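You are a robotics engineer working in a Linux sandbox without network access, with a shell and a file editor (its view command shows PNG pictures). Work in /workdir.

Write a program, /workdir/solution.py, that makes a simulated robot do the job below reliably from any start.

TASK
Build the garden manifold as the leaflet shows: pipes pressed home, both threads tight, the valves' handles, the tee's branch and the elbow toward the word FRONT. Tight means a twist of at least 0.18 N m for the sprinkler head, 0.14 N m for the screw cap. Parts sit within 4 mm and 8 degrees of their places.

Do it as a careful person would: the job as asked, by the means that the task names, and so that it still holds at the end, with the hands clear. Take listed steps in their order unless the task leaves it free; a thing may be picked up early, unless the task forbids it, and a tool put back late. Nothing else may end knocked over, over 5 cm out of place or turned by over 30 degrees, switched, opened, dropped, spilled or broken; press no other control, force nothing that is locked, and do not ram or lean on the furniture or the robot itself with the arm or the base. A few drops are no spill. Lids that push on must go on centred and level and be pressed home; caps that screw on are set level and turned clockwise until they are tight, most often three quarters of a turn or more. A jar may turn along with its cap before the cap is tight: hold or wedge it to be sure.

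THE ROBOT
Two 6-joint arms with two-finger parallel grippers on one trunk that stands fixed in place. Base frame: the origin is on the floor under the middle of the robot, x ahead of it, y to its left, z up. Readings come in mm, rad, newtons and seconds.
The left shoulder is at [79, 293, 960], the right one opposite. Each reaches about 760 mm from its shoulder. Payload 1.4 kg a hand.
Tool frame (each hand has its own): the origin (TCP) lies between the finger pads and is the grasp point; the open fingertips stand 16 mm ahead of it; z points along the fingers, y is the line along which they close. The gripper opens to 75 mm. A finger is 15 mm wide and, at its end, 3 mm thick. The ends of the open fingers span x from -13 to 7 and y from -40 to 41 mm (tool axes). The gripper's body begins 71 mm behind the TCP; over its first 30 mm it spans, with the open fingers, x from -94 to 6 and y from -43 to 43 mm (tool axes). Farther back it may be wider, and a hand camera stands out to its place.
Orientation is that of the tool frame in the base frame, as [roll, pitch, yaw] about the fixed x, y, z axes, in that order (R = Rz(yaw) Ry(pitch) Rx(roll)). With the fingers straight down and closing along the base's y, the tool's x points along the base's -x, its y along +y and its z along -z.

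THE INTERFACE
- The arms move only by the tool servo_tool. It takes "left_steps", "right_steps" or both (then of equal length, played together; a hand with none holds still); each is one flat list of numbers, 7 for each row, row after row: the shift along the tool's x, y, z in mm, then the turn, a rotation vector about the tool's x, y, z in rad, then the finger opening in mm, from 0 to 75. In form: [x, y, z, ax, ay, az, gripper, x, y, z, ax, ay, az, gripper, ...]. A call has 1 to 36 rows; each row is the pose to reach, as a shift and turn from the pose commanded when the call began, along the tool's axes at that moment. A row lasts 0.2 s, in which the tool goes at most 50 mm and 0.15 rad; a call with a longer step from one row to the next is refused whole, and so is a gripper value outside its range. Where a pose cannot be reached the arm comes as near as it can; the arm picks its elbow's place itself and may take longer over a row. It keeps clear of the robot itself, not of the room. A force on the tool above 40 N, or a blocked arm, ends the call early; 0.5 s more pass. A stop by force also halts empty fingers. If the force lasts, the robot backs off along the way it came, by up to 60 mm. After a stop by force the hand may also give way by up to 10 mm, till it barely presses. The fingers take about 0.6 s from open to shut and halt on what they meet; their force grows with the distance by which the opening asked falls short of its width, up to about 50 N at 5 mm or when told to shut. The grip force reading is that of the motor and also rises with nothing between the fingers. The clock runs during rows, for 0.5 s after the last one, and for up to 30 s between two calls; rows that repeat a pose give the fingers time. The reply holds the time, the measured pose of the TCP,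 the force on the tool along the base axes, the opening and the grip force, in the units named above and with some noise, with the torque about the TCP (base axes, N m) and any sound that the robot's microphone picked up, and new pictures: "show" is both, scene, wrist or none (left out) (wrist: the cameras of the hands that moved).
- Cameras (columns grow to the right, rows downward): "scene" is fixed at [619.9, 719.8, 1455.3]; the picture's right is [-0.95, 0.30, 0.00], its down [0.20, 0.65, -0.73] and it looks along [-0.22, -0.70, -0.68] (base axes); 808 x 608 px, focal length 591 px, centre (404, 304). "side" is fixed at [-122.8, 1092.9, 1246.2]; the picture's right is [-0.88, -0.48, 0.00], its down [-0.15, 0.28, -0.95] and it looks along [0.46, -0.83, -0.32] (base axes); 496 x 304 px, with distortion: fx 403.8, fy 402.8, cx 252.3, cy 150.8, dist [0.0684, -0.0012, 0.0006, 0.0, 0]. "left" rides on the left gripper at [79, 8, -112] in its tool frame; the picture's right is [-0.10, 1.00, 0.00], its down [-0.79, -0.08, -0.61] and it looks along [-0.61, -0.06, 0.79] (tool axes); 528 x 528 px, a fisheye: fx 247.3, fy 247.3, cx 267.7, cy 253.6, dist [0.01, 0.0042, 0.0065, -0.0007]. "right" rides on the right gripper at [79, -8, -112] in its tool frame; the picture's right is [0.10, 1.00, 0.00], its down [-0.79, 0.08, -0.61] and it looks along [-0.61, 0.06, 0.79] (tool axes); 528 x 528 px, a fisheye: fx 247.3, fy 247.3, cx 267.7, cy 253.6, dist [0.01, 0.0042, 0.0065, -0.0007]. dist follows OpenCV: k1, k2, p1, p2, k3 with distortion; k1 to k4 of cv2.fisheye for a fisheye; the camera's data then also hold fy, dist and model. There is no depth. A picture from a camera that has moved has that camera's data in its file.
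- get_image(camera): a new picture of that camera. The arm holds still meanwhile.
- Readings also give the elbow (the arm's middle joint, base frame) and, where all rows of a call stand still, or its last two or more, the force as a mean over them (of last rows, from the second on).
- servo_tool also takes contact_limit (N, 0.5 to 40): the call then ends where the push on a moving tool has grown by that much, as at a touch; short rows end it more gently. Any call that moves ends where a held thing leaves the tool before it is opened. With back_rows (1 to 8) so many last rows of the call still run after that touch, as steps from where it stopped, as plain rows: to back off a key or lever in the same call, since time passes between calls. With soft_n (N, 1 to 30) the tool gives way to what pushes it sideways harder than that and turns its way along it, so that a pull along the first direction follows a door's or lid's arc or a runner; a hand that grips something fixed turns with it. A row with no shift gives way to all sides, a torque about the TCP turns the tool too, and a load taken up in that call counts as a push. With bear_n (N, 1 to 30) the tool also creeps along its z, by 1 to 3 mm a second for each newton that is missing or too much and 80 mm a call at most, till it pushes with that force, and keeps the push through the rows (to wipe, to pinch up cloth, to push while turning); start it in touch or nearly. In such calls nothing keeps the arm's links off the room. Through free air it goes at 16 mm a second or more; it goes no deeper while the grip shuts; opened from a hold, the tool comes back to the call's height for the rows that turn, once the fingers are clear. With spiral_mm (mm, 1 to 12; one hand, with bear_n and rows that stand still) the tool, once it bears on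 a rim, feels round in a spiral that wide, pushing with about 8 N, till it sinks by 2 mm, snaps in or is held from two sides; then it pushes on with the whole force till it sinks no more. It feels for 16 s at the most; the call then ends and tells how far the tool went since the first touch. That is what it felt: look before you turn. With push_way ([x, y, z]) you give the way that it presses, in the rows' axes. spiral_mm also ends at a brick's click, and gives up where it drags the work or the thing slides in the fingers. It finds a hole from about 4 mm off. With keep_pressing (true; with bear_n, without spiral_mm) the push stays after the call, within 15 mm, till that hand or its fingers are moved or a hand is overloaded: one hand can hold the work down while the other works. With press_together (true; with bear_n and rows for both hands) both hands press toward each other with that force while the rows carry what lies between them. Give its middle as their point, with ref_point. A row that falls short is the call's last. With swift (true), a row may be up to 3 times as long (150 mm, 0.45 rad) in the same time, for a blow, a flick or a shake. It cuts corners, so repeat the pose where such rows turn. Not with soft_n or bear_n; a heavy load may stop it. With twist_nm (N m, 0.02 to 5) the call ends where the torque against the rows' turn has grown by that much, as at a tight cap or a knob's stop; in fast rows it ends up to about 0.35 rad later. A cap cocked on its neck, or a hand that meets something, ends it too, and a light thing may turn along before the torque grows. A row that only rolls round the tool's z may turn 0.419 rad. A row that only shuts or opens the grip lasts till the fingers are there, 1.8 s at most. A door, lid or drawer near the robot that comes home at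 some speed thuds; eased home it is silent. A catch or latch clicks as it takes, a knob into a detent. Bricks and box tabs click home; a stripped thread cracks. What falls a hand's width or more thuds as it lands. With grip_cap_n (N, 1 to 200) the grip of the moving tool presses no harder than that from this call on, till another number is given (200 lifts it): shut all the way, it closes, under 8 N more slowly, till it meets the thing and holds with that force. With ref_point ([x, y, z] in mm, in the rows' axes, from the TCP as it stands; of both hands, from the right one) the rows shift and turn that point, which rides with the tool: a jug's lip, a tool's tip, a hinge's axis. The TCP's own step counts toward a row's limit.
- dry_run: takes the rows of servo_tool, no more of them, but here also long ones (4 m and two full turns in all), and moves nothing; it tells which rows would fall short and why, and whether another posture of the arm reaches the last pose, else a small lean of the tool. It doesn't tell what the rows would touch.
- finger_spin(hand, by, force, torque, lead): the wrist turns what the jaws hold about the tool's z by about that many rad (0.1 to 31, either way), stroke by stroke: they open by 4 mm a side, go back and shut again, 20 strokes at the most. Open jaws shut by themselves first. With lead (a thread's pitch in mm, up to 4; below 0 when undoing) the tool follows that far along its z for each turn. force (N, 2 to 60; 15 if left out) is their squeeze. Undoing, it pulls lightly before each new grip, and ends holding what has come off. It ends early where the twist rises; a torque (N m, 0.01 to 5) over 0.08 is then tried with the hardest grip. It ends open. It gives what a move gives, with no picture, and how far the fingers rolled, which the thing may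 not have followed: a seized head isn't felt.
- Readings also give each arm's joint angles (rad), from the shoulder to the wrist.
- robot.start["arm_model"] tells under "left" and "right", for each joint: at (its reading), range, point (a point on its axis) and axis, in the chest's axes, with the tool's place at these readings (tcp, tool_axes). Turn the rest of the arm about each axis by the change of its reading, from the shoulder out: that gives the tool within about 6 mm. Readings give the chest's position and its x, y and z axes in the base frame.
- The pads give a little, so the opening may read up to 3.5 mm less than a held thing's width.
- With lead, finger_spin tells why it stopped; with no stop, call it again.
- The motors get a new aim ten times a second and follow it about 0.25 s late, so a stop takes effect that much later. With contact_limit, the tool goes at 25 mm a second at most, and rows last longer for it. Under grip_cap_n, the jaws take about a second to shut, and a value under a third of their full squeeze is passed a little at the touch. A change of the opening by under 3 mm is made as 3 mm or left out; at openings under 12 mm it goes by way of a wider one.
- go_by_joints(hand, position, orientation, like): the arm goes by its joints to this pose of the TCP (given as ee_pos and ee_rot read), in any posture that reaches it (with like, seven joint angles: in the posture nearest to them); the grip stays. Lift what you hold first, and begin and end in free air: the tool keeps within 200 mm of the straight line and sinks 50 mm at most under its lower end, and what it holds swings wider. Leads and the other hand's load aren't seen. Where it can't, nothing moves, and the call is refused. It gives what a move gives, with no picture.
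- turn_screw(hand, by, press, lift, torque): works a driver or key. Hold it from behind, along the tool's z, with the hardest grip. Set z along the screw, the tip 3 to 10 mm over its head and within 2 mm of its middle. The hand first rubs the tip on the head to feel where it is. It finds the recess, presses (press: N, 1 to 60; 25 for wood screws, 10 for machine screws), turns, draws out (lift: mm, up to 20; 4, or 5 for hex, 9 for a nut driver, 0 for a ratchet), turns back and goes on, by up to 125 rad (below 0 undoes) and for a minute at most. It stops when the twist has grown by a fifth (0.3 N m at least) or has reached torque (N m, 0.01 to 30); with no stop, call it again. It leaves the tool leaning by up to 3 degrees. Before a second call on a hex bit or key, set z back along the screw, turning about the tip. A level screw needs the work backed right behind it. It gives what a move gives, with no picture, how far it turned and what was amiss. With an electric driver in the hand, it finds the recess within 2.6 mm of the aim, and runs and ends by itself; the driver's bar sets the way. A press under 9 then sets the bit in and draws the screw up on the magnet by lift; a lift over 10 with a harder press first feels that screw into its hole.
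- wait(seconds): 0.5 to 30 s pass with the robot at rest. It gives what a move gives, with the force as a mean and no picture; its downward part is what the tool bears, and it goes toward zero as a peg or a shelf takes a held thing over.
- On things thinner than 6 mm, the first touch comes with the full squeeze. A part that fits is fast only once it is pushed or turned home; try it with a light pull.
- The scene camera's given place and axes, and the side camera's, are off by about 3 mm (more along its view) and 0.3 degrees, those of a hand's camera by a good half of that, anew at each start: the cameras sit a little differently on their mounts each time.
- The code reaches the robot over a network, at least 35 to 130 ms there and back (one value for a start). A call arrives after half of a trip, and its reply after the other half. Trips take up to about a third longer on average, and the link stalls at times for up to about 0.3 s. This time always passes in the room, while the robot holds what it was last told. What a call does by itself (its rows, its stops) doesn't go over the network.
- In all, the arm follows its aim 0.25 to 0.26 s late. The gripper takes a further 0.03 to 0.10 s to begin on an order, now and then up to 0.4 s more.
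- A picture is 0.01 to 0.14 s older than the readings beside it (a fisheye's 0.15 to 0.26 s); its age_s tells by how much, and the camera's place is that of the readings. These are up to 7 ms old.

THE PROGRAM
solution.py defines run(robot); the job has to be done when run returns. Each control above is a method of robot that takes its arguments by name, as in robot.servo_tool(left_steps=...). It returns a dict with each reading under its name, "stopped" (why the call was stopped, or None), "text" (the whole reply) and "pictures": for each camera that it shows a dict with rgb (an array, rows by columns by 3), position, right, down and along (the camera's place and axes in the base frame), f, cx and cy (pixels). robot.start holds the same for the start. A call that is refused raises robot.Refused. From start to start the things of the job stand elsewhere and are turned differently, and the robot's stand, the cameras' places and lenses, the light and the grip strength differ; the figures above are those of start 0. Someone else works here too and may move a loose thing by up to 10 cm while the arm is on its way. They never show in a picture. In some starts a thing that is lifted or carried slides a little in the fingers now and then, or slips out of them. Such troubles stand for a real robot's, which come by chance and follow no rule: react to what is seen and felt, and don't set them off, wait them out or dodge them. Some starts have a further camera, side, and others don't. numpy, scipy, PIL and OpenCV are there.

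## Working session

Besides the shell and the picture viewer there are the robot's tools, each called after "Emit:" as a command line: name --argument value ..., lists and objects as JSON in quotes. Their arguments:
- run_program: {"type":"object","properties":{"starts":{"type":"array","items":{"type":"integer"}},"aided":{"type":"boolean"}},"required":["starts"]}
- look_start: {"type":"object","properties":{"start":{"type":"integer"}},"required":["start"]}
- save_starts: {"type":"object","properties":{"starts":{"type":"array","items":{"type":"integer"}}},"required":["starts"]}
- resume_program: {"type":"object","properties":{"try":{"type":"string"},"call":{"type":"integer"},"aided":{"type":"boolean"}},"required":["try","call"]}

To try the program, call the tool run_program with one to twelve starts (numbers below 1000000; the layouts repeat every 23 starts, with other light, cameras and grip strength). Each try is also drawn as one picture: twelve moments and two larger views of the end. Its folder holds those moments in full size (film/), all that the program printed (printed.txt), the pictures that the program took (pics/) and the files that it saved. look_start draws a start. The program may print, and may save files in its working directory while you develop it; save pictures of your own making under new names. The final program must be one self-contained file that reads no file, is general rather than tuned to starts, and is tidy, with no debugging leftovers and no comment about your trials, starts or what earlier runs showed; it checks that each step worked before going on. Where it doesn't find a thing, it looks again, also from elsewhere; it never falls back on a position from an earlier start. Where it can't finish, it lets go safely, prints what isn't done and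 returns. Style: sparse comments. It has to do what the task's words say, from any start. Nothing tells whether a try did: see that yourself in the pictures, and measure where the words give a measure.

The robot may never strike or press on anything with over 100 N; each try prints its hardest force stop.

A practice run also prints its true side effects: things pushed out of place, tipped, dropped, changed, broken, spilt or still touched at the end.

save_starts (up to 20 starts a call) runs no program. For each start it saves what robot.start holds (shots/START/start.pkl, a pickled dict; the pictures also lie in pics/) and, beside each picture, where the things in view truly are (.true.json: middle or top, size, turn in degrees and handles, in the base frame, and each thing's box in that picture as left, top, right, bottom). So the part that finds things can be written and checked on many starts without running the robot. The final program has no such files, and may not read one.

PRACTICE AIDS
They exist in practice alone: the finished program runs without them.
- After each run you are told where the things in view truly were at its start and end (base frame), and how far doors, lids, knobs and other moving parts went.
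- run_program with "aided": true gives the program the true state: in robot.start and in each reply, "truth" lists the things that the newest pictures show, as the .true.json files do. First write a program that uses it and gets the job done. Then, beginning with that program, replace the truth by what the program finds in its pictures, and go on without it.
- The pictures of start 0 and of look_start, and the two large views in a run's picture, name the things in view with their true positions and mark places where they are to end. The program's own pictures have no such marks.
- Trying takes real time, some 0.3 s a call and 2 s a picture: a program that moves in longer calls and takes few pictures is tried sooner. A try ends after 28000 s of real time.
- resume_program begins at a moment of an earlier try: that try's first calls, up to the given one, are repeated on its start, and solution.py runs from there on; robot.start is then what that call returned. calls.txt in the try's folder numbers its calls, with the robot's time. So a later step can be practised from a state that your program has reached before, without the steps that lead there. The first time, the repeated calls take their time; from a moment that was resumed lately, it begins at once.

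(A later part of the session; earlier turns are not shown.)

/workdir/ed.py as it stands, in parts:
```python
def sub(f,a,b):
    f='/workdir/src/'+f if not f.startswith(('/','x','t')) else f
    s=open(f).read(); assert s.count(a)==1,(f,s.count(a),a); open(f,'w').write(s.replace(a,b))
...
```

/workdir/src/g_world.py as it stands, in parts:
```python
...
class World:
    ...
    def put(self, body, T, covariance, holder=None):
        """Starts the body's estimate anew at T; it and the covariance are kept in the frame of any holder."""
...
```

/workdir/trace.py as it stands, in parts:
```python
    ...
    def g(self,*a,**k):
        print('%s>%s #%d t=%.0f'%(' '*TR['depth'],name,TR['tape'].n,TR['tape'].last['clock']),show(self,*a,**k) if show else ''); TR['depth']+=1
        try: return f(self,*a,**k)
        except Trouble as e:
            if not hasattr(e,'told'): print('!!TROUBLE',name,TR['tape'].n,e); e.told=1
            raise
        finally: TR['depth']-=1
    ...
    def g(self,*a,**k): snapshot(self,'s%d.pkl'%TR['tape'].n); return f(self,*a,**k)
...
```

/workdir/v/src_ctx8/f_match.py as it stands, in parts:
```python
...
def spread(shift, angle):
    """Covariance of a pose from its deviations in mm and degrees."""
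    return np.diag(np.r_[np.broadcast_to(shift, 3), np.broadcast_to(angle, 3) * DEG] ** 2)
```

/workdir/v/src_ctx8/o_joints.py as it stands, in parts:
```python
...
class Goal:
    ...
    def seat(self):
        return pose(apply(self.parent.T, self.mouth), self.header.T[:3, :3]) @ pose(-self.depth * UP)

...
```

```bash
cd /workdir && cat t8.py && echo ------- && cat t13.py && echo ------ && cat go.sh mk.sh lg.sh
```

```text
from t2 import *
class FakeRobot:
    def __init__(s,st): s.start=st
def make(s):
    st=pickle.load(open(f'shots/{s%23}/start.pkl','rb')); c=Cell(FakeRobot(st)); B=truth_bodies([l['truth'] for l in L[s]]); known=[b for b in B if b.name in SLABS]
    for b in known: c.world.put(c.slabs[b.name],b.T,spread(1,1))
    left,right=c.slabs['pipe board'].T[:3,3],c.slabs['fittings board'].T[:3,3]; c.zones=surroundings(left,right)
    c.table=np.array([[(left[0]+right[0])/2-168,right[1]-185],[(left[0]+right[0])/2+160,left[1]+190]])
    c.spots=[np.array([x,y,TABLE_Z]) for x in c.table[0,0]+np.array([45,85,130]) for y in range(-140,211,70)]
    f=f'v/found{s}.pkl'
    if not os.path.exists(f):
        F=[]
        for side in (0,1):
            p=c.slabs[['pipe board','fittings board'][side]].T[:2,3]; F+=find(FIT if side else PIP,views(s,[side,2+side,4+side,6+side]),known,(p-[190,190],p+[190,220]))
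        pickle.dump([(b.name,b.T,b.sureness) for b in F],open(f,'wb'))
    for n,T,su in pickle.load(open(f,'rb')):
        p=next(p for p in c.parts if p.name==n and p not in c.world.bodies); u=min([u for u in B if u.name==n],key=lambda u:norm(u.T[:3,3]-T[:3,3]))
        if n in('adaptor','stop end') and (norm(u.centre-apply(T,u.shape.centre))>5 or abs(u.T[2,2]-T[2,2])>.3): T=u.T
        c.world.put(p,T,spread(1,1))
    return c
def describe(c,route):
    o=[]
    for st,(side,k,g) in route:
        T=st.tools[k,g]; P=st.poses[k]; o.append('%s%d'%('LR'[side],np.degrees(np.arccos(-T[2,2])))+('@%d'%norm(T[:2,3]-shoulder(c.arms[side].hand)[:2]) if st.work else '')+('' if P[2,2]>.98 else '_')+('y%d'%(k*15) if st.work and k and HOLDS[st.grips.part.name][0]==1 else ''))
    return ' '.join(o)
if __name__=='__main__':
  for s in map(int,sys.argv[1].split(',')):
    if s not in L: continue
    c=make(s); tops={}; out=[]; t=time.time()
    for n,o in LEAFLET:
        g=Goal(c.header,n,o,tops.get(o)); P=[(plan(c,p,g),p) for p in c.loose() if p.name==n]; (cost,route),p=min(P,key=lambda x:x[0][0])
        out.append('%s %.1f %s'%(n[:4],cost,describe(c,route)) if cost>float(sys.argv[2]) else ''); c.world.put(p,g.seat(),spread(1,1),g.parent)
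        if n!='washer': tops[o]=p
    print(s%23,'%.0fs'%(time.time()-t),'; '.join(x for x in out if x),flush=True)
-------
from t8 import *
def built(s,upto=11):
    c=make(s); tops={}; G=[]
    for n,o in LEAFLET[:upto]:
        g=Goal(c.header,n,o,tops.get(o)); p=next(p for p in c.loose() if p.name==n)
        c.world.put(p,g.seat() if n!='sprinkler head' else shifted(g.seat(),4*UP),spread(1,1),g.parent); g.part=p; G.append(g)
        if n!='washer': tops[o]=p,; tops[o]=g
    return c,G
if __name__=='__main__':
  for s in map(int,sys.argv[1].split(',')):
    if s not in L: continue
    c,G=built(s); part=G[10].part; below=G[10].parent
    holds=Station(c,Grips(below),below.T@kind_of('adaptor').alike,0,tilts=(90,115))
    turns=Station(c,Grips(part),part.T@SPINS,0,0.5)
    t=time.time()
    for ch in zip(*np.nonzero(np.isfinite(holds.cost))): holds.check(*ch)
    for ch in zip(*np.nonzero(np.isfinite(turns.cost))): turns.check(*ch)
    print(s%23,below.T[:3,3].round(),'yaw',round(np.degrees(np.arctan2(c.header.T[1,0],c.header.T[0,0]))),np.isfinite(holds.cost).sum((1,2)),np.isfinite(turns.cost).sum((1,2)),'%.1fs'%(time.time()-t))
    res=[]
    for side,k,g in zip(*np.nonzero(np.isfinite(holds.cost))):
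        arm,oth=c.arms[side],c.arms[1-side]; T=holds.tools[k,g]; bulk=arm.bulk(arm.joints(T)[0],27)
        cost=turns.cost[1-side].copy(); ok=np.isfinite(cost)
        if not ok.any(): continue
        gaps=room(oth,oth.joints(turns.tools[ok])[0],hand_balls(32+PLAY)[::3] if 0 else hand_balls(32+PLAY),bulk)
        cost[ok]+=np.where(gaps>4,0.8*np.exp(-gaps/5),np.inf); gp=np.zeros(cost.shape); gp[ok]=gaps
        gain=1-0.3*(cost+turns.grips.costs); sums=np.cumsum([np.roll(gain,n,0) for n in range(12)],0)
        n,kk,gg=np.unravel_index(sums.argmax(),sums.shape)
        if np.isfinite(sums.max()):
            U=turns.tools[kk,gg]
            res.append((sums.max()-2*holds.cost[side,k,g],'hold %s tilt%d cam%s head%d(b%d) cost%.1f | sweep %d tilt%d cam%s gap%.0f'%('LR'[side],np.degrees(np.arccos(-T[2,2])),'up' if T[2,0]>0 else 'dn',np.degrees(np.arctan2(T[1,2],T[0,2])),np.degrees(bearing(arm,T[:3,3])),holds.cost[side,k,g],n*15,np.degrees(np.arccos(-U[2,2])),'up' if U[2,0]>0 else 'dn',min(gp[kk-b,gg] for b in range(n+1)))))
    for r in sorted(res)[::-1][:2]: print('    %.1f %s'%r,flush=True)
    print('    n',len(res),'%.0fs'%(time.time()-t))
------
#!/bin/bash
# go.sh [run call] [extra.py..]: traced solution.py, resumed if run and call are given
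if [[ "$1" =~ ^[0-9] ]]; then echo "RESUME=('/workdir/runs/$1',$2)" > v/resume.py; shift 2; else echo "RESUME=()" > v/resume.py; fi
./mk.sh harness.py v/resume.py "$@" trace.py
#!/bin/bash
# mk.sh experiment.py : solution.py = src + experiment
cat src/*.py > solution.py; for f in "$@"; do echo >> solution.py; echo >> solution.py; cat $f >> solution.py; done
python -c "import ast;ast.parse(open('solution.py').read())"
#!/bin/bash
# lg.sh run from to [filter]: the log between two calls
awk -v a=$2 -v b=$3 '{ if (match($0,/^    [0-9]+[lr] /)) n=$1+0; if (n>=a && n<=b) print }' runs/$1/out.txt | grep -v "^      sure" | sed 's/^ *//' | grep -E "${4:-.}" | grep -vE "${5:-zzzz}" | cut -c1-175
```

```bash
cd /workdir && python - <<'E'
from ed import *
sub('t8.py',"c.world.put(p,g.seat(),spread(1,1),g.parent)\n        if n!='washer': tops[o]=p","c.world.put(p,g.seat(),spread(1,1),g.parent); g.part=p\n        if n!='washer': tops[o]=g") if False else None
s=open('t8.py').read().replace("c.world.put(p,g.seat(),spread(1,1),g.parent)\n        if n!='washer': tops[o]=p","c.world.put(p,g.seat(),spread(1,1),g.parent); g.part=p\n        if n!='washer': tops[o]=g")
open('t8.py','w').write(s)
E
./mk.sh; export OMP_NUM_THREADS=1 OPENBLAS_NUM_THREADS=1; head -5 t2.py; (timeout 3000 python t8.py 46,47,48,49,50,51,52,53,54,55,56 1.6 > o1.txt 2>&1 &) ; (timeout 3000 python t8.py 57,58,59,60,61,62,63,64,65,66,67,68 1.6 > o2.txt 2>&1 &); cat src/g_world.py src/h_arm.py
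```

```text
from dv2 import *
L=survey_logs(); R=pickle.load(open('reg.pkl','rb'))
FIT=['blue valve','red valve','tee','elbow','adaptor','hose tail','sprinkler head','screw cap','stop end','washer']; PIP=['long pipe']*2+['short pipe']*2+['stub pipe']*3
def views(s,idx):
    V=[]; pal=None


# ---------------------------------------------------------------- what is known of the room and the arms

class World:
    """A Kalman filter over the arms' errors and the poses of all things."""

    def __init__(self):
        self.x, self.P = np.zeros(0), np.zeros((0, 0))
        self.arms, self.bodies = {}, []

    def extend(self, mean, covariance):
        slots = len(self.x) + np.arange(len(mean))
        self.x, self.P = np.r_[self.x, mean], block_diag(self.P, covariance)
        return slots

    def put(self, body, T, covariance, holder=None):
        """Starts the body's estimate anew at T; it and the covariance are kept in the frame of any holder."""
        if body.slots is None:
            body.slots = self.extend(np.zeros(6), covariance)
        if body not in self.bodies:
            self.bodies.append(body)
        self.x[body.slots] = self.P[body.slots] = self.P[:, body.slots] = 0
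        self.P[np.ix_(body.slots, body.slots)] = covariance
        body.holder, body.anchor, body.T = holder, inverse(holder.T) @ T if holder else T, T

    def doubt(self, body, covariance):
        self.P[np.ix_(body.slots, body.slots)] += covariance

    def forget(self, body):
        if body in self.bodies:
            self.bodies.remove(body)
        body.holder = None

    def measure(self, body, T, frame, covariance):
        """Takes in that the body is at T, as judged from a frame with this sensitivity."""
        S = np.linalg.solve(about(body.T[:3, 3]), self.sensitivity(body) - frame)
        gain = self.P @ S.T @ np.linalg.inv(S @ self.P @ S.T + covariance)
        self.x, self.P = self.x + gain @ offset(T, body.T), self.P - gain @ S @ self.P
        self.refresh()

    def refresh(self):
        for arm in self.arms.values():
            arm.T = arm.true_pose(arm.q, arm.lash)
        for body in sorted(self.bodies, key=Body.storey):
            T = nudged(body.anchor, self.x[body.slots])
            body.T = body.holder.T @ T if body.holder else T

    def sensitivity(self, body):
        """The body's twist for each change of the state."""
        if isinstance(body.holder, Body):
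            S = self.sensitivity(body.holder)
        else:
            S = body.holder.sensitivity() if body.holder else np.zeros((6, len(self.x)))
        if body.slots is not None:
            S[:, body.slots] = about(body.T[:3, 3]) @ (both_axes(body.holder.T) if body.holder else np.eye(6))
        return S

    def observe(self, arm, view):
        """Fits the state to a picture; returns each body's support in it."""
        prior, hands = self.x.copy(), [other.hand_body() for other in self.arms.values()]
        own = hands[list(self.arms.values()).index(arm)]
        among = self.bodies + hands
        view.T, view.hands = arm.camera(), hands
        wanted = [body for body in self.bodies if view.may_show(body)] + [own] * (arm.gap > 60)
        covariance = self.P
        for stage, floor in enumerate((2.0, 1.3, 0.9)):
            outline = Outline(view, wanted, among) if stage != 1 else outline
            outline.keep((outline.inner != ROBOT) | (outline.pixels[:, 1] < 305))
            seen = [(body, outline.owner == among.index(body)) for body in wanted]
            relative = [self.sensitivity(body) - arm.sensitivity(camera=True) for body in wanted]
            rows, sigma = twist_rows(view, outline)[1], np.zeros(len(outline.owner))
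            for (body, own_points), S in zip(seen, relative):
                sigma[own_points] = dot(rows[own_points] @ (S @ covariance @ S.T), rows[own_points])
            sigma = np.clip(np.sqrt(sigma) * 0.6 ** stage, floor, 6.0 / 2 ** stage)
            matches = Matches(view, outline, np.ceil(2 * sigma.max(initial=1.5)))
            for _ in range(3):
                pixels, rows = twist_rows(view, outline)
                way, trust = matches.residuals(pixels, sigma)
                weights = trust * outline.length / 3 / np.maximum(sigma, 1) ** 2
                H, g = np.zeros_like(self.P), np.zeros_like(self.x)
                for (body, own_points), S in zip(seen, relative):
                    J, A = rows[own_points], about(body.centre)
                    information = J.T @ (J * weights[own_points, None])
                    blunt = np.linalg.inv(np.eye(6) + information @ A @ model_error(body, view) @ A.T)
                    H += S.T @ blunt @ information @ S
                    g += S.T @ blunt @ J.T @ (weights * way)[own_points]
                gain = np.linalg.solve(np.eye(len(g)) + self.P @ H, self.P)
                self.x = prior + gain @ (g + H @ (self.x - prior))
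                self.refresh()
                view.T, own.T = arm.camera(), arm.T
        self.P = (gain + gain.T) / 2
        return {body: matches.support(body) for body in wanted}


def model_error(body, view):
    """A picture tells a thing's distance only by its width, which blur and glare falsify."""
    depth = np.r_[body.centre - view.eye, 0, 0, 0] * 0.25 / body.shape.half[:2].min()
    return spread(0.15, 0.25) + np.outer(depth, depth)


# ---------------------------------------------------------------- an arm

GIVE = 1 / np.array([80.0, 80, 80, 11, 11, 11]) + 1 / 450
BACKLASH = np.array([0.155, 0.03, 0.015, 0.005, 0.058, 0.03]) * DEG
DRIFT = spread(0.35, 0.09)
OPEN, EXCESS_WEIGHT = 75.0, 1.2
# the forearm, the wrist and the camera, each in the frame of its link
LIMBS = {2: Shape(lathe([(0, FOREARM, 45, 45, ROBOT)], axis=unit((-60, 0, 245)))),
         3: Shape(lathe([(-100, 40, 42, 42, ROBOT)])), 6: Shape(box((-8, 105), (-26, 26), (-142, -90), ROBOT))}


def read_pose(reply, hand):
    return pose(reply[hand + '_ee_pos'], Rotation.from_euler('xyz', reply[hand + '_ee_rot']).as_matrix())


class Arm:
    """Takes and gives true poses; its errors are part of the world's state."""

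    def __init__(self, robot, world, hand):
        self.robot, self.world, self.hand = robot, world, hand
        self.q = solve_joints(hand, read_pose(robot.start, hand))[0]
        self.command, self.lash = self.q.copy(), np.zeros(6)
        self.gap, self.opening = robot.start[hand + '_finger_gap'], OPEN
        self.mount = inverse(read_pose(robot.start, hand)) @ View(robot.start['pictures'][hand]).T
        self.palette = self.view = self.stopped = self.width = None
        self.unsure, self.sounds, self.support = np.ones(6), '', {}
        # the joints' zero errors are taken to cancel at the tool where it points down
        down = solve_joints(hand, pose([380, 250 * SIDES[hand], 880]) @ FINGERS_DOWN)[0]
        tie = np.vstack([np.eye(6), -jacobian(hand, down)[:3]])
        zero = np.array([0.4, 0.7, 0.4, 3, 2.5, 3]) * DEG
        slots = world.extend(tie @ [0, 0.5 * DEG, 0, 0, 0, 0], tie * zero ** 2 @ tie.T + np.diag([0] * 6 + [16] * 3))
        self.zero, self.base = slots[:6], slots[6:]
        self.sag = world.extend(np.array([0, 1.5, 1, 1.7, 2.4, 0]) * DEG, np.diag(np.array([0, 1, 1, 0.5, 0.5, 0]) * DEG) ** 2)
        self.drift = world.extend(np.zeros(6), DRIFT)
        self.seat = world.extend(np.zeros(6), spread((1.3, 1.3, 2.3), 0.18))
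        self.T = self.true_pose(self.q, self.lash)
        world.arms[hand] = self

    def levers(self, q):
        """The hand's lever about each joint, in metres."""
        frames = links(self.hand, q)
        mass = (frames[6] @ [-44, 0, -90, 1])[..., :3]
        return np.stack([dot(frame[..., :3, k], np.cross(mass - frame[..., :3, 3], -UP))
                         for frame, k in zip(frames, JOINT_AXES)], -1) / 1000

    def errors(self, q, lash):
        return self.world.x[self.zero] + self.world.x[self.sag] * self.levers(q) - BACKLASH * lash

    def true_pose(self, q, lash):
        x = self.world.x
        return nudged(shifted(links(self.hand, q + self.errors(q, lash))[6], x[self.base]), x[self.drift])

    def joints(self, T):
        """Readings at which the tool truly is at T, and the margin to the arm's limits."""
        x = self.world.x
        undone = pose(T[..., :3, 3] - x[self.base] - x[self.drift[:3]],
                      Rotation.from_rotvec(-x[self.drift[3:]]).as_matrix() @ T[..., :3, :3])
        q, margin = solve_joints(self.hand, undone)
        q = q - self.errors(q - x[self.zero], 0)
        inside = np.minimum(np.minimum(q - JOINT_LOW, JOINT_HIGH - q).min(-1), q[..., 2] - FOREARM_BEND - 0.2)
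        return q, np.minimum(margin + 0.03, inside)

    def camera(self, T=None):
        step = self.world.x[self.seat]
        return (self.T if T is None else T) @ self.mount @ nudged(np.eye(4), step)

    def sensitivity(self, camera=False):
        S, A = np.zeros((6, len(self.world.x))), about(self.T[:3, 3])
        J = A @ jacobian(self.hand, self.q + self.world.x[self.zero])
        S[:, self.zero], S[:, self.sag], S[:3, self.base], S[:, self.drift] = J, J * self.levers(self.q), np.eye(3), A
        if camera:
            T = self.camera()
            S[:, self.seat] = about(T[:3, 3]) @ both_axes(T)
        return S

    def hand_body(self):
        return Body('hand', gripper(round(self.gap)), self.T, self)

    def bulk(self, q, gap):
        """The arm as an obstacle to the other one."""
        frames = links(self.hand, q)[:6] + [self.true_pose(q, 0)]
        return [Body('arm', shape, frames[k]) for k, shape in [*LIMBS.items(), (6, gripper(round(gap)))]]

    def note(self, reply, passed=()):
        """Takes in the readings after a call that led through the joint angles passed."""
        q, world = solve_joints(self.hand, read_pose(reply, self.hand))[0], self.world
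        path = np.diff(np.vstack([self.q, *passed, q]), axis=0)
        for step in path:
            self.lash = np.clip(self.lash + step / (0.1 * DEG), -1, 1)
        kept = np.exp(-(np.abs(path).sum(0) @ [500, 500, 400, 200, 150, 100]) / 80)
        world.x[self.drift] *= kept
        world.P[self.drift] *= kept
        world.P[:, self.drift] *= kept
        world.P[np.ix_(self.drift, self.drift)] += (1 - kept ** 2) * DRIFT
        self.q, self.gap = q, reply[self.hand + '_finger_gap']
        self.force = np.array(reply[self.hand + '_wrist_force'])
        self.torque = np.array(reply[self.hand + '_wrist_torque'])
        world.refresh()

    def take_in(self, picture):
        view = View(picture)
        view.T = self.camera()
        view.palette = self.palette = self.palette or Palette(table_white(view))
        return view

    def friction(self, q):
        """How far each joint trails its command while it moves."""
        band = np.array([0.24, 0.06, 0.40, 0.32, 0.31, 0.31])
        band[1] += 1.6 * abs(self.levers(q)[1])
        return band * DEG

    def lead(self, q, force):
        """How far the command has to lead each joint for the tool to push with this force."""
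        return GIVE * (jacobian(self.hand, q)[:3].T @ force) / 1000

    def send(self, commands, passed=(), opening=None, look=False, **options):
        """Plays rows of commanded joint angles; returns whether the arm got through them."""
        opening = self.opening if opening is None else opening
        letting_go, self.opening = self.opening == 0 < opening, opening
        rows, stride = [self.command], 2.9 if options.get('swift') else 1.0
        for command in commands:
            step = offset(*links(self.hand, np.array([command, rows[-1]]))[6])
            rows += list(np.linspace(rows[-1], command, int(max(norm(step[:3]) / 44, norm(step[3:]) / 0.13) / stride) + 2)[1:])
        chunks = np.array_split(rows[1:] + rows[-1:] * (2 if look else 0), len(rows) // 34 + 1)
        for chunk in chunks:
            steps = inverse(links(self.hand, self.command)[6]) @ links(self.hand, chunk)[6]
            rows = np.c_[steps[:, :3, 3], Rotation.from_matrix(steps[:, :3, :3]).as_rotvec(), [opening] * len(steps)]
            reply = self.robot.servo_tool(**{self.hand + '_steps': np.round(rows, 5).ravel().tolist()}, **options,
                                          **({'show': 'wrist'} if look and chunk is chunks[-1] else {}))
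            self.command, self.stopped = chunk[-1], reply['stopped']
            self.sounds += ' ' + str(reply.get('heard', ''))
            if self.stopped:
                break
        self.note(reply, () if self.stopped else passed)
        if self.stopped or letting_go:
            self.command, self.unsure = self.q + EXCESS_WEIGHT * GIVE * self.levers(self.q), np.ones(6)
        if look and self.stopped:
            self.look()
        elif look:
            self.view = self.take_in(reply['pictures'][self.hand])
            self.support = self.world.observe(self, self.view)
        return not self.stopped

    def strained(self):
        return norm(self.force) > 11 or norm(self.torque) > 0.45

    def look(self):
        stopped = self.stopped
        self.hold(rows=1, look=True)
        self.stopped = stopped

    def rows(self, path, pace, force=np.zeros(3)):
        """Commands along a path of joint angles, ahead of it by the joints' friction and by a push."""
        rows, start = [], self.q
        way = np.clip((self.command - self.q - self.lead(self.q, force)) / self.friction(self.q), -1, 1)
        for end in path:
            step = offset(*links(self.hand, np.array([end, start]))[6])
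            count = int(max(norm(step[:3]) / pace, max(norm(step[3:]), np.abs(end - start).max()) / 0.1)) + 1
            ahead = np.sign(end - start)
            way = ahead + (way - ahead) * np.exp(-np.abs(end - start) / (0.1 * DEG))
            rows += list(np.linspace(start, end, count + 1)[1:] + self.friction(end) * way + self.lead(end, force))
            start = end
        return np.array(rows), way

    def follow(self, path, pace=30.0, **options):
        """Moves through free air along a path of joint angles."""
        before, (rows, way) = self.q, self.rows(path, pace)
        if not self.send(np.vstack([rows, rows[-1]]), path[:-1], **options):
            return False
        # the true command is not reported, so it is inferred from where the joints come to rest
        band = self.friction(self.q)
        moved = (np.abs(way) > 0.9) & ((self.q - before) * way > 0.15 * DEG)
        error = self.q + band * np.where(moved, way, np.clip((self.command - self.q) / band, -1.2, 1.2)) - self.command
        self.command = self.command + error * np.maximum(self.unsure, 0.3)
        self.unsure = np.where(moved, self.unsure / (1 + self.unsure), self.unsure)
        return True

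    def line(self, *poses):
        """Joint angles along straight lines through the poses."""
        points, start = [], self.T
        for T in poses:
            step = offset(T, start)
            count = int(max(norm(step[:3]) / 12, norm(step[3:]) / 0.09)) + 1
            points += [nudged(start, step * k / count) for k in range(1, count + 1)]
            start = T
        return self.joints(np.array(points))[0]

    def go(self, *poses, **options):
        return self.follow(self.line(*poses), **options)

    def touch(self, *poses, force=0.0, pace=3.0, **options):
        """Moves slowly where the hand may meet something, and presses down with this force."""
        path = self.line(*poses)
        rows = self.rows(path, pace, -force * UP)[0]
        return self.send(np.vstack([rows, rows[-1]]), path[:-1], **options)

    def pulse(self, q, force, stay=3):
        """Presses down for a moment from the joint angles q."""
        top, rest = (q + self.lead(q, -push * UP) for push in (force, 2))
        count = max(4, int(norm(offset(*links(self.hand, np.array([top, q]))[6])[:3]) / 32) + 1)
        return self.send(np.vstack([np.linspace(self.command, top, count + 1)[1:], [top] * stay,
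                                    np.linspace(top, rest, count + 1)[1:]]))

    def hold(self, opening=None, rows=2, **options):
        return self.send(np.array([self.command] * rows), opening=opening, **options)
```

```bash
cd /workdir && cat src/m_cell.py src/o_joints.py
```

```text
# ---------------------------------------------------------------- the work place: moving about and looking

FITTINGS = ['screw cap', 'adaptor', 'blue valve', 'red valve', 'tee', 'washer', 'sprinkler head', 'hose tail', 'elbow',
            'stop end']
PIPES = ['long pipe'] * 2 + ['short pipe'] * 2 + ['stub pipe'] * 3
GAZE = np.array([-0.17, 0, 0.985])
AT_REST = spread((2, 2, 0.4), (2, 2, 3))


def around(point, half):
    return np.array([point[:2] - half, point[:2] + half])


def gazing(arm, point, swing, tilt, distance):
    """Tool poses at which the hand's camera sees the point just over the fingertips."""
    T = leaning(bearing(arm, point) + swing, tilt)
    return shifted(T, point - distance[:, None] * (T[:, :3, :3] @ GAZE) - (T @ arm.mount)[:, :3, 3])


class Cell:
    """Both arms and all that is known of the things before them."""

    def __init__(self, robot):
        self.world = World()
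        self.arms = [Arm(robot, self.world, hand) for hand in SIDES]
        self.parts = [Body(name, SHAPES[name], np.eye(4)) for name in FITTINGS + PIPES]
        self.slabs = {name: Body(name, SHAPES[name], np.eye(4)) for name in SLABS}
        self.header, self.zones, self.spots, self.parked = self.slabs['header'], [], [], set()
        self.table, self.last_seen = np.array([[230.0, -650], [680, 650]]), {}
        self.watcher, self.just_found, self.ghosts, self.decoys = None, [], [], []

    def other(self, arm):
        return self.arms[arm is self.arms[0]]

    def held(self, arm):
        return next((part for part in self.parts if part.holder is arm), None)

    def loose(self):
        return [part for part in self.parts if part in self.world.bodies and not part.holder]

    def obstacles(self, *but):
        """Things at rest, those that have got out of sight on the manifold, and the room kept free."""
        bodies = self.world.bodies + [part for part in self.ghosts if part not in self.world.bodies]
        return [body for body in bodies if body not in but and not isinstance(body.holder, Arm)] + self.zones

    def in_way_of(self, arm):
        other = self.other(arm)
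        return self.obstacles() + other.bulk(other.q, other.gap) + [part for part in self.parts if part.holder is other]

    def load(self, arm, opening=None):
        """Balls that cover the hand and what it holds."""
        part = self.held(arm)
        if part:
            return np.vstack([hand_balls(arm.gap), carried(inverse(arm.T) @ part.T, kind_of(part.name).skin)])
        return np.vstack([hand_balls(arm.gap), hand_balls(opening or arm.gap)])

    def travel(self, arm, T, opening=None, look=False, alone=True):
        """Takes the tool to T by a clear way; the other arm first makes room if this one is to be alone."""
        if alone:
            self.park(self.other(arm))
        goal, margin = arm.joints(T)
        if margin < 0:
            raise NoWay('out of reach of the %s arm' % arm.hand)
        path = path_to(arm, goal, self.load(arm, opening), self.in_way_of(arm), self.table[0, 0] + 25 if self.held(arm) else 0)
        self.parked.discard(arm)
        if arm is self.watcher:
            self.watcher = None
        if not arm.follow(path, opening=opening, look=look) or arm.strained():
            raise Trouble('the %s arm was stopped on its way' % arm.hand)

    def park(self, arm):
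        if arm not in self.parked:
            self.travel(arm, pose([270, 450 * SIDES[arm.hand], 1030]) @ leaning(0, 10 * DEG), alone=False)
            self.parked.add(arm)

    def lookout(self, arm, point, swing, tilt, distance):
        """A pose from which the hand's camera has the point in plain view, if there is one."""
        far, tilts = (a.ravel() for a in np.meshgrid(distance + np.arange(0, 150, 20), tilt + np.arange(0, 0.8, 0.08),
                                                     indexing='ij'))
        T = gazing(arm, point, swing, tilts, far)
        q, margin = arm.joints(T)
        obstacles = self.in_way_of(arm)
        for k in np.flatnonzero(margin > 0.1):
            if room(arm, q[k:k + 1], self.load(arm, OPEN), obstacles) > 16:
                return T[k]

    def stand_by(self, arm, part, *below):
        """Brings the other hand's camera to see the part, and the things below it, from the side."""
        other, point = self.other(arm), part.centre - 10 * UP
        if other is self.watcher or self.held(other):
            return
        swings, tilts, distances = (a.ravel() for a in np.meshgrid(np.arange(-1, 1.1, 0.2), np.arange(0.3, 1.5, 0.2),
                                                                   np.arange(170, 400, 35.0)))
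        T = gazing(other, point, swings, tilts, distances)
        q, margin = other.joints(T)
        eyes = other.camera(T)[:, :3, 3]
        worth = (margin > 0.1) * norm(np.cross(unit(point - eyes), unit(point - arm.view.eye))) ** 2 / distances
        lowered = arm.joints(shifted(arm.T, -45 * UP) @ pose([0, 0, -15]))[0]
        working, load = arm.bulk(arm.q, 50) + arm.bulk(lowered, 50) + [part], self.load(other, OPEN)
        screens = self.obstacles(part, *below) + arm.bulk(arm.q, arm.gap)
        skin = apply(part.T, kind_of(part.name).skin[::5, :3])
        targets, best = [skin, skin * [1, 1, 0] + (skin[:, 2].min() - 30) * UP], (0, None)
        for k in np.argsort(-worth):
            if worth[k] <= best[0]:
                break
            if room(other, q[k:k + 1], load, self.obstacles()) > 16 and room(other, q[k:k + 1], load + [0, 0, 0, 10], working) > 20:
                shown = [np.mean(cast(screens, eyes[k], unit(points - eyes[k]))[0] > norm(points - eyes[k])) for points in targets]
                best = max(best, (worth[k] * shown[0] * (0.3 + 0.7 * shown[1]), k), key=lambda option: option[0])
        if best[0]:
            with suppress(NoWay):
                self.travel(other, T[best[1]], OPEN, alone=False)
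                self.watcher = other

    def second_look(self, arm):
        """Adds the other hand's picture, if it stands by, to the one that this hand has just taken."""
        if self.watcher is not self.other(arm):
            return [arm.view]
        self.watcher.look()
        arm.view.T = arm.camera()
        return [arm.view, self.watcher.view]

    def look_at(self, shots):
        """Pictures of places, each given as point, swing, tilt and distance."""
        taken = []
        for point, *how in shots:
            for arm in sorted(self.arms, key=lambda arm: norm(point - shoulder(arm.hand))):
                T = self.lookout(arm, point, *how)
                if T is not None:
                    try:
                        self.travel(arm, T, None if self.held(arm) else OPEN, look=True, alone=point[1] * SIDES[arm.hand] < 150)
                    except NoWay:
                        continue
                    base = min((b for b in self.slabs.values() if b in self.world.bodies), key=lambda b: norm(b.centre - point))
                    taken.append((arm.view, base, inverse(base.T)))
                    break
        return [view.moved(base.T @ then) for view, base, then in taken]

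    def sight(self, arm, body, seen):
        """Takes in a board or the header as found in the arm's last picture."""
        if body not in self.world.bodies:
            flat = pose([*seen.T[:2, 3], TABLE_Z]) @ turn(2, np.arctan2(seen.T[1, 0], seen.T[0, 0]))
            self.world.put(body, flat, spread((60, 60, 0.3), (0.15, 0.15, 20)))
        self.world.measure(body, seen.T, arm.sensitivity(camera=True), spread(3, 0.8))
        self.world.observe(arm, arm.view)

    def find_boards(self):
        names = ['pipe board', 'fittings board']
        for x, y, z in ((370, 330, 1000), (350, 400, 1030), (400, 280, 1020), (320, 350, 980)):
            seen = []
            for arm in self.arms:
                side = SIDES[arm.hand]
                self.travel(arm, pose([x, y * side, z]) @ leaning(0, 10 * DEG), OPEN, look=True, alone=False)
                seen.append([find_slab(name, arm.view, around(np.array([470, 370 * side]), 170), 10, 3.5) for name in names])
            pair = max([seen[0][0], seen[1][1]], [seen[0][1], seen[1][0]], key=lambda pair: sum(b.sureness for b in pair))
            if min(board.sureness for board in pair) > 0.5:
                break
        else:
            raise Trouble('the two boards were not found')
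        for arm, board in zip(self.arms, pair):
            self.sight(arm, self.slabs[board.name], board)
        left, right = (self.slabs[board.name].T[:3, 3] for board in pair)
        self.table = np.array([[(left[0] + right[0]) / 2 - 168, right[1] - 185], [(left[0] + right[0]) / 2 + 160, left[1] + 190]])
        self.zones = surroundings(left, right)

    def find_header(self):
        """Finds the header with each hand in turn, and free spots on the table before it."""
        area = np.array([[self.table[0, 0] + 80, -150], [self.table[1, 0] - 40, 170]])
        if self.header.slots is not None:
            area = around(self.header.T[:3, 3], 110)
        for arm in self.arms:
            self.park(arm)
        manifold = [part for part in self.parts if part.storey()]
        self.zones.append(Body('room', Shape(box(area[:, 0], area[:, 1] + [-170, 170], (TABLE_Z, self.summit()), UNKNOWN)), np.eye(4)))
        self.world.bodies = [body for body in self.world.bodies if body not in manifold + [self.header]]
        try:
            for arm in self.arms:
                for swing in (0.5, 0.2, 0.8):
                    T = self.lookout(arm, np.r_[area.mean(0), TABLE_Z], swing * SIDES[arm.hand], 0.3, 340)
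                    if T is not None:
                        self.travel(arm, T, None if self.held(arm) else OPEN, look=True)
                        seen = find_slab('header', arm.view, area, 5, 1.5)
                        if seen.sureness > 0.35 and (self.header not in self.world.bodies or seen.T[:3, 0] @ self.header.T[:3, 0] > 0):
                            self.sight(arm, self.header, seen)
                            self.spots = self.spots or self.free_spots(arm.view)
                            break
        finally:
            self.zones.pop()
            self.world.bodies += manifold
            self.world.refresh()
        if self.header not in self.world.bodies:
            raise Trouble('the header was not found')

    def summit(self):
        return max([TABLE_Z + 95] + [apply(p.T, p.shape.points)[:, 2].max() for p in self.parts if isinstance(p.holder, Body)])

    def free_spots(self, view):
        ring = np.array([(x, y, 0) for x in range(-30, 31, 10) for y in range(-30, 31, 10)])
        spots = [np.array([x, y, TABLE_Z]) for x in self.table[0, 0] + np.array([45, 85, 130]) for y in range(-140, 211, 70)]
        return [spot for spot in spots if view.inside(view.project(spot + ring)).all()
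                and np.mean(view.palette.suits(sample(view.rgb, view.project(spot + ring)), TABLE) > 0.03) > 0.8]

    def search(self, parts, area):
        """Looks for these parts within the area, and closer at those it is not sure of; returns the ones not found."""
        parts, area, inspected = list(parts), np.clip(area, *self.table), []
        for part in parts:
            self.world.forget(part)
        top = TABLE_Z + BOARD_TOP + 2 * max(part.shape.half.max() for part in parts)
        self.zones.append(Body('room', Shape(box(*area.T, (TABLE_Z, top), UNKNOWN)), np.eye(4)))
        try:
            xs, ys = (np.linspace(low, high, 2 * max(2, round((high - low) / 140)) + 1)[1::2] for low, high in area.T)
            views = self.look_at([(np.array([x, y, TABLE_Z + 20]), 0.3 * (-1) ** (i + j), 0.1 + 0.2 * (x > xs[0]), 200)
                                  for j, y in enumerate(ys) for i, x in enumerate(xs[::(-1) ** j])])
            for _ in range(5):
                doubtful = []
                for body in find([part.name for part in parts], views, self.world.bodies + self.decoys, area):
                    plain = body.T[2, 2] > 0.99 and body.T[2, 3] > TABLE_Z + 5 and body.sureness > 0.25
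                    if plain or (body.sureness > 0.1 and any(norm(body.centre - point) < 30 for point in inspected)):
                        part = next(part for part in parts if part.name == body.name)
                        self.world.put(part, settled(body, self.world.bodies), about_middle(body, AT_REST))
                        self.ghosts = [ghost for ghost in self.ghosts if ghost is not part]
                        parts.remove(part)
                    elif all(norm(body.centre - point) >= 30 for point in inspected):
                        doubtful.append(body.centre)
                if not doubtful:
                    break
                inspected += doubtful
                views += self.look_at([(point, swing, 0.45, 160) for point in doubtful for swing in (-0.8, 0.8)])
        finally:
            self.zones.pop()
        return parts

    def search_boards(self):
        for name, names in (('pipe board', PIPES), ('fittings board', FITTINGS)):
            board = self.slabs[name]
            half = np.abs(board.T[:2, :2]) @ board.shape.half[:2] + (45, 85)
            self.search([part for part in self.parts if part.name in names and not part.holder], around(board.T[:3, 3], half))


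# ---------------------------------------------------------------- the leaflet

# the parts in the order of fitting, each with its outlet, counted from the brass end
LEAFLET = [('screw cap', 4), ('long pipe', 0), ('short pipe', 1), ('short pipe', 2), ('long pipe', 3),
           ('adaptor', 0), ('blue valve', 1), ('red valve', 2), ('tee', 3), ('washer', 0), ('sprinkler head', 0),
           ('stub pipe', 1), ('stub pipe', 2), ('stub pipe', 3), ('hose tail', 1), ('elbow', 2), ('stop end', 3)]
# how far a part goes past the mouth of what takes it
DEPTHS = {'screw cap': 11.8, 'washer': 13.7, 'sprinkler head': 10.7}


class Goal:
    """Where a part belongs: on the header's outlet or on the part of the goal below it."""

    def __init__(self, header, name, outlet, below):
        self.header, self.name, self.below, self.depth = header, name, below, DEPTHS.get(name, 22.3)
        self.mouth = ((0, 0, 2 * SHAPES[below.name].half[2]) if below
                      else (OUTLETS[outlet], 0, 93.1 if outlet == 4 else SOCKET_TOP))
        self.outlet, self.part, self.troubles = outlet, None, 0
        self.done = self.snapped = False

    @property
    def parent(self):
        return self.below.part if self.below else self.header

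    def seat(self):
        return pose(apply(self.parent.T, self.mouth), self.header.T[:3, :3]) @ pose(-self.depth * UP)

    def miss(self, part):
        """The place of the part's foot from the mouth."""
        return part.T[:3, 3] - apply(self.parent.T, self.mouth)

    def home(self):
        """Pipes snap home; fittings only slide onto them."""
        return self.snapped if self.name in PIPES else self.miss(self.part)[2] < 2.5 - self.depth

    def spin(self, part):
        x, y, _ = self.header.T[:3, :3].T @ part.T[:3, 0]
        return np.arctan2(y, x)

    def askew(self, part):
        """How far a part that has a front is turned from FRONT."""
        return self.spin(part) * (HOLDS[part.name][0] == 1)

    def on_axis(self, part, height=None):
        """The part's pose straight on the mouth, with its foot at this height or else where it is."""
        height = self.miss(part)[2] if height is None else height
        return shifted(self.seat() @ turn(2, self.spin(part)), (height + self.depth) * UP)
```

```bash
cd /workdir && cat src/n_routes.py src/p_hands.py
```

```text
# ---------------------------------------------------------------- routes of a part from hand to hand

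BACK, LIFT, HOP = 32.0, 30.0, 1.5
SPINS = turn(2, np.radians(EVERY_SPIN))
NOTCH = 7.5 * DEG
NOTCHES = turn(2, np.arange(48) * NOTCH)
TIPS = np.array([(*corner, 0) for corner in FINGER[[0, 1, 2]]] + PALM + CAMERA)
ROOTS = finger_balls(0)[:, 2] < -25


class Grips:
    """The grips to choose from; the last may be one that a hand has already."""

    def __init__(self, part):
        kind, self.part = kind_of(part.name), part
        self.tools, self.widths, self.costs = kind.grips, kind.widths, kind.costs
        self.slack = np.full(len(self.costs), 1.5 * (part.name == 'washer'))
        if isinstance(part.holder, Arm):
            self.tools = np.vstack([self.tools, [inverse(part.T) @ part.holder.T]])
            self.widths, self.costs = np.r_[self.widths, part.holder.gap + 1], np.r_[self.costs, np.inf]
            self.slack = np.r_[self.slack, self.slack[0] + 1]


class Station:
    """A place for a part, with the cost of holding it there by each arm, in each pose, with each grip."""

    def __init__(self, cell, grips, poses, lift=LIFT, work=0.0, extra=0.0, tilts=(0, 81)):
        self.cell, self.grips, self.poses, self.lift, self.work, self.extra = cell, grips, poses, lift, work, extra
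        self.tools = poses[:, None] @ grips.tools
        self.cost = np.full((2,) + self.tools.shape[:2], np.inf)
        self.play = np.zeros(self.cost.shape)
        up = self.tools[..., 2, :]
        lowest = (up[..., :3] @ TIPS[:, :3].T - TIPS[:, 3]).min(-1) + up[..., 3]
        tilt = np.arccos(np.clip(-up[..., 2], -1, 1))
        fair = (lowest > TABLE_Z - 2) & (np.abs(up[..., 1]) < 0.75) & (tilt < tilts[1] * DEG)
        tools, costs, tilt = self.tools[fair], np.broadcast_to(grips.costs, fair.shape)[fair], tilt[fair] - tilts[0] * DEG
        for cost, arm in zip(self.cost, cell.arms):
            q, margins = arm.joints(np.array([tools, tools @ pose([0, 0, -BACK]), shifted(tools, lift * UP)]))
            margin, reach = margins.min(0) + 0.04 * np.isinf(costs), norm(tools[:, :2, 3] - shoulder(arm.hand)[:2])
            cost[fair] = np.where(margin > 0.06, 0.04 / np.maximum(margin, 0.06) + 0.1 * q[0, :, 4] ** 2 + 0.04 * q[0, :, 5] ** 2
                                  + (0.3 + 0.5 * work) * tilt ** 2 + 0.5 * tools[:, 2, 1] ** 2
                                  + (0.2 + 0.8 * work) * (reach / 600) ** 4, np.inf)
        self.best = self.cost.min(1)

    def charge(self, cost):
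        self.cost += cost
        self.best = self.cost.min(1)

    def check(self, side, k, grip):
        """Adds the cost of tight room to one choice; returns whether that had been done before."""
        if self.play[side, k, grip]:
            return True
        arm, tool, width = self.cell.arms[side], self.tools[k, grip], self.grips.widths[grip]
        obstacles = self.cell.obstacles(self.grips.part)
        backed = tool @ pose(np.outer([0, -0.2, -0.5, -1], BACK * UP))
        raised = shifted(tool, np.outer([0.5, 1], self.lift * UP))
        q = arm.joints(np.vstack([backed, raised]))[0]
        body = room(arm, q, np.array(PALM + WRIST + CAMERA), obstacles).min() - 3
        shut, wide = (clearance(carried(shifted(tool, -UP), finger_balls(width + play)), obstacles) for play in (0, PLAY))
        lifted = clearance(carried(raised, finger_balls(width)), obstacles).min() + 2
        options = [(np.inf, PLAY)]
        for play, cost in ((PLAY, 0.0), (PLAY / 2, 0.4)):
            fingers = carried(backed, finger_balls(width + play))
            tips, roots = (clearance(fingers[:, chosen], obstacles).min() for chosen in (~ROOTS, ROOTS))
            tips, roots = min(tips, lifted) + 1.5 * self.grips.slack[grip], min(roots, body) + 1.5 * self.grips.slack[grip]
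            if min(tips, roots) > 0.5 and shut > min(wide - 0.5, 0.5):
                options.append((cost + 0.8 * np.exp(-tips / 3) + 1.2 * np.exp(-roots / 5), play))
        cost, self.play[side, k, grip] = min(options)
        self.cost[side, k, grip] += cost
        self.best[side, grip] = self.cost[side, :, grip].min()
        return False

    def checked(self):
        for choice in zip(*np.nonzero(np.isfinite(self.cost))):
            self.check(*choice)
        return self.cost + self.grips.costs

    def choose(self, side, grip):
        return side, self.cost[side, :, grip].argmin(), grip


def cheapest(stations):
    """The least cost of holding a part in one and the same way at all these stations, and that way."""
    while True:
        costs = sum(station.cost for station in stations) + stations[0].grips.costs
        choice = np.unravel_index(costs.argmin(), costs.shape)
        if np.isinf(costs[choice]) or all([station.check(*choice) for station in stations]):
            return costs[choice], choice


def widest_sweep(costs):
    """The worth of the best clockwise run through neighbouring poses, and its arm, first pose, grip and steps."""
    gain = np.where(np.isinf(costs), -np.inf, np.exp(-0.4 * costs))
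    sums = np.cumsum([np.roll(gain, steps, 1) for steps in range(21)], 0)[2:]
    steps, side, k, grip = np.unravel_index(sums.argmax(), sums.shape)
    return sums.max(), (side, k, grip, steps + 2)


def steadied_sweep(turns, holds):
    """The same where one arm has to hold the part below meanwhile, and that arm's choice."""
    free, holding, options = turns.checked(), holds.checked(), [(-np.inf, None, None)]
    hand = hand_balls(turns.grips.widths.max() + PLAY)
    for side, k, grip in zip(*np.nonzero(np.isfinite(holding))):
        holder, arm, fair = holds.cell.arms[side], holds.cell.arms[1 - side], np.isfinite(free[1 - side])
        if fair.any():
            bulk = holder.bulk(holder.joints(holds.tools[k, grip])[0], holds.grips.widths[grip])
            gaps, costs = room(arm, arm.joints(turns.tools[fair])[0], hand, bulk), np.full(free.shape, np.inf)
            costs[1 - side][fair] = free[1 - side][fair] + np.where(gaps > 3, np.exp(-np.abs(gaps) / 6), np.inf)
            worth, sweep = widest_sweep(costs)
            options.append((worth * np.exp(-0.3 * holding[side, k, grip]), sweep, (side, k, grip)))
    return max(options, key=lambda option: option[0])


def resting_stations(cell, grips):
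    """Stations on the free spots of the table."""
    name, stations = grips.part.name, []
    kind, ways, obstacles = kind_of(name), RESTS[name][0], cell.obstacles(grips.part)
    for spot, (way, T) in product(cell.spots, zip(ways, resting(name, ways))):
        steady = way == STANDING or HOLDS[name][0] == 1
        yaws = np.arange(0, 360 / (HOLDS[name][0] if way == STANDING else 1 + (name in REVERSIBLE)), 30)
        poses = shifted(turn(2, yaws * DEG) @ T, spot)
        gaps = clearance(carried(poses, kind.skin), obstacles, -np.inf)
        for U in poses[(gaps > 20) & (apply(poses, kind.skin[:, :3])[..., 0].min(1) > cell.table[0, 0] + 22)]:
            stations.append(Station(cell, grips, U @ kind.alike, extra=HOP + 0.8 * (not steady)))
    return stations


def plan(cell, part, goal):
    """The cheapest route to the goal: its cost, and for each station on it the arm, the pose and the grip."""
    grips, kind, holder = Grips(part), kind_of(part.name), part.holder
    end = Station(cell, grips, goal.seat() @ SPINS, goal.depth + 14, 1.0)
    if HOLDS[part.name][0] == 1:
        end.charge(np.array([0.7 * (spin > 0) + 0.5 * abs(wrap(spin * DEG)) for spin in EVERY_SPIN])[:, None])
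    start = None if holder else Station(cell, grips, kind.squared(part.T) @ kind.alike)
    rests = None
    for _ in range(4000):
        togo, via = end.best, np.full(end.best.shape, -1)
        if rests:
            there = np.array([rest.best for rest in rests])
            for _ in range(3):
                onward = (there + grips.costs + togo).min((1, 2)) + [rest.extra for rest in rests]
                through = there + onward[:, None, None]
                via, togo = np.where(through.min(0) < togo, through.argmin(0), via), np.minimum(through.min(0), togo)
        route, station = [], start
        choice = (cell.arms.index(holder), len(grips.costs) - 1) if holder else None
        cost = togo[choice] if holder else (start.best + grips.costs + togo).min()
        if rests is None and cost > HOP + 1.2:
            rests = resting_stations(cell, grips)
            continue
        while station is not end and np.isfinite(cost):
            if station:
                choice = np.unravel_index((station.best + grips.costs + togo).argmin(), togo.shape)
                route.append((station, station.choose(*choice)))
            station = end if via[choice] < 0 else rests[via[choice]]
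            route.append((station, station.choose(*choice)))
        if all([station.check(*choice) for station, choice in route]):
            return cost, route
    return np.inf, []


# ---------------------------------------------------------------- taking, carrying and setting down

# a thing is plainly there where its sureness is over SURE, and plainly not where it is under GONE
SURE, GONE, SQUASH = 0.1, -0.08, 1.5
SLIDE = spread((0.7, 0.3, 0.7), (0.7, 2, 0.7))


class Hands(Cell):
    """Moves one part at a time, watching it with the hands' cameras."""

    def sureness(self, body, *views):
        return sureness(body, views, self.world.bodies)

    def move(self, arm, *poses, **options):
        if not arm.go(*poses, **options) or arm.strained():
            raise Trouble('the %s hand has met something' % arm.hand)

    def close_in(self, arm, aim, tolerance):
        """Goes to a pose that is worked out anew after each look."""
        for attempt in range(3):
            if norm(offset(arm.T, aim())[:3]) > tolerance + 0.3 * attempt:
                self.move(arm, aim(), pace=12, look=True)

    def in_hand(self, arm, part, covariance):
        """A covariance about the TCP as one of the held part."""
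        A = about(-apply(inverse(arm.T), part.T[:3, 3]))
        return A @ covariance @ A.T

    def reach_for(self, arm, part, grip, opening):
        """Brings the open fingers round the part."""
        self.travel(arm, part.T @ grip @ pose([0, 0, -BACK]), opening, look=True)
        just_found, self.just_found = part in self.just_found, []
        if self.sureness(part, arm.view) < (GONE if part.holder or just_found else SURE):
            if just_found:
                self.decoys.append(copy(part))
            if not part.holder:
                self.mislay(part)
            raise Trouble('the %s is not where it was' % part.name)
        self.move(arm, part.T @ grip @ pose([0, 0, -12]), pace=12, look=True)
        self.close_in(arm, lambda: part.T @ grip, 1.2)

    def pinch(self, arm, part, width):
        soft = part.name == 'washer'
        arm.hold(width - SQUASH if soft else 0, rows=1)
        arm.hold()
        if not -4.5 < arm.gap - width < (1 if soft else 2.5):
            self.let_go(arm, width + PLAY)
            if not part.holder:
                self.mislay(part)
            raise Trouble('the fingers missed the ' + part.name)
        arm.width = arm.gap

    def grasp(self, arm, part, grip, width):
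        """Shuts the fingers on the part, which centres it between them."""
        miss = offset(inverse(arm.T) @ part.T @ grip, np.eye(4))
        self.pinch(arm, part, width)
        part.T = arm.T @ nudged(np.eye(4), miss * [1, 0, 1, 0, 1, 0]) @ inverse(grip)
        self.world.put(part, part.T, self.in_hand(arm, part, spread((1, 0.7, 1), (1.5, 2, 1.5))), arm)

    def grab(self, part, station, side, k, g):
        arm, grip, width = self.arms[side], station.grips.tools[g], station.grips.widths[g]
        self.world.put(part, station.poses[k], about_middle(part, AT_REST), part.holder)
        self.reach_for(arm, part, grip, width + station.play[side, k, g])
        tips = apply(part.T @ grip, finger_balls(width + PLAY)[:, :3])
        if part.name == 'washer' and (tips[:, 2] - top_height(tips, self.world.bodies)).min() < 1.5:
            # off a flat top it is taken with the fingertips brushing that top
            arm.touch(shifted(part.T @ grip, -2.5 * UP))
        self.grasp(arm, part, grip, width)

    def take(self, part, station, side, k, g):
        self.grab(part, station, side, k, g)
        arm = part.holder
        arm.go(shifted(arm.T, LIFT * UP), pace=10)
        if not self.watch(arm) and part.name == 'washer':
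            self.mislay(part)
            raise Trouble('the washer has not come along')

    def mislay(self, part):
        self.last_seen[part] = part.centre
        self.ghosts += [part] * isinstance(part.holder, Body)
        self.world.forget(part)

    def watch(self, arm):
        """Makes sure how the part sits between the fingers, where it may have slid; returns whether it is seen."""
        part = self.held(arm)
        sinking = np.r_[arm.T[2, :3], 0, 0, 0]
        self.world.doubt(part, self.in_hand(arm, part, SLIDE + 2 * np.outer(sinking, sinking)))
        expected = inverse(arm.T) @ part.T
        arm.look()
        if arm.gap < arm.width - 6:
            self.mislay(part)
            raise Trouble('the %s has slipped from the fingers' % part.name)
        views = self.second_look(arm)
        if self.sureness(part, *views) < SURE * len(views):
            self.regain(arm, part, expected, views)
        return self.sureness(part, *views) > GONE

    def regain(self, arm, part, expected, views):
        """Looks for the part in all the ways in which it could be between the fingers."""
        angles = np.radians(np.arange(-90, 91, 6))
        poses = arm.T @ turn(1, angles) @ expected
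        shifts = np.array([(x, 0, z) for x in range(-24, 25, 2) for z in range(-24, 25, 2)]) @ arm.T[:3, :3].T
        scores = sum(templates_of(part.name).scores(Clues(view, []), poses, np.array([shifts] * len(poses))) for view in views)
        others, pads = [body for body in self.world.bodies if body is not part], carried(arm.T, finger_balls(arm.gap) - [0, 0, 4, 0])
        best, bar = None, max(self.sureness(part, *views) + 0.12, SURE)
        for k in np.argsort(-scores.max(1))[:8]:
            shift = shifts[scores[k].argmax()]
            body = Body(part.name, part.shape, shifted(poses[k], shift))
            refine(body, views, others, spread(1.5, 3))
            score = sureness(body, views, others) - 0.1 * abs(angles[k]) - 0.004 * norm(shift)
            if score > bar and abs(clearance(pads, [body])) < 2.5 and all(overlap(body, other) < 0.05 for other in others):
                best, bar = body, score
        if best:
            self.world.put(part, best.T, self.in_hand(arm, best, 2 * SLIDE), arm)
            arm.look()
            views[:] = self.second_look(arm)

    def let_go(self, arm, opening, back=BACK):
        """Opens the fingers and draws them back."""
        arm.hold(min(opening, OPEN), rows=1)
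        if back:
            arm.go(shifted(arm.T @ pose([0, 0, -back]), 3 * UP), pace=12, look=True)

    def set_down(self, part, station, side, k, g):
        arm = self.arms[side]

        def aim(height):
            return shifted(station.poses[k], height * UP) @ inverse(part.T) @ arm.T

        self.travel(arm, aim(LIFT))
        self.watch(arm)
        arm.go(aim(6), pace=12, look=True)
        arm.touch(aim(-3))
        self.world.put(part, station.poses[k], about_middle(part, AT_REST))
        self.let_go(arm, arm.gap + station.play[side, k, g])

    def put_away(self, arm):
        """Sets what the hand has on a free spot, where it is to be looked for anew."""
        part, side = self.held(arm), self.arms.index(arm)
        stations = resting_stations(self, Grips(part))
        while stations:
            station = min(stations, key=lambda station: station.best[side, -1] + station.extra)
            choice = station.choose(side, -1)
            if np.isinf(station.cost[choice]):
                break
            if station.check(*choice):
                self.set_down(part, station, *choice)
                return self.mislay(part)
        raise Trouble('no way to set down the ' + part.name)
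```

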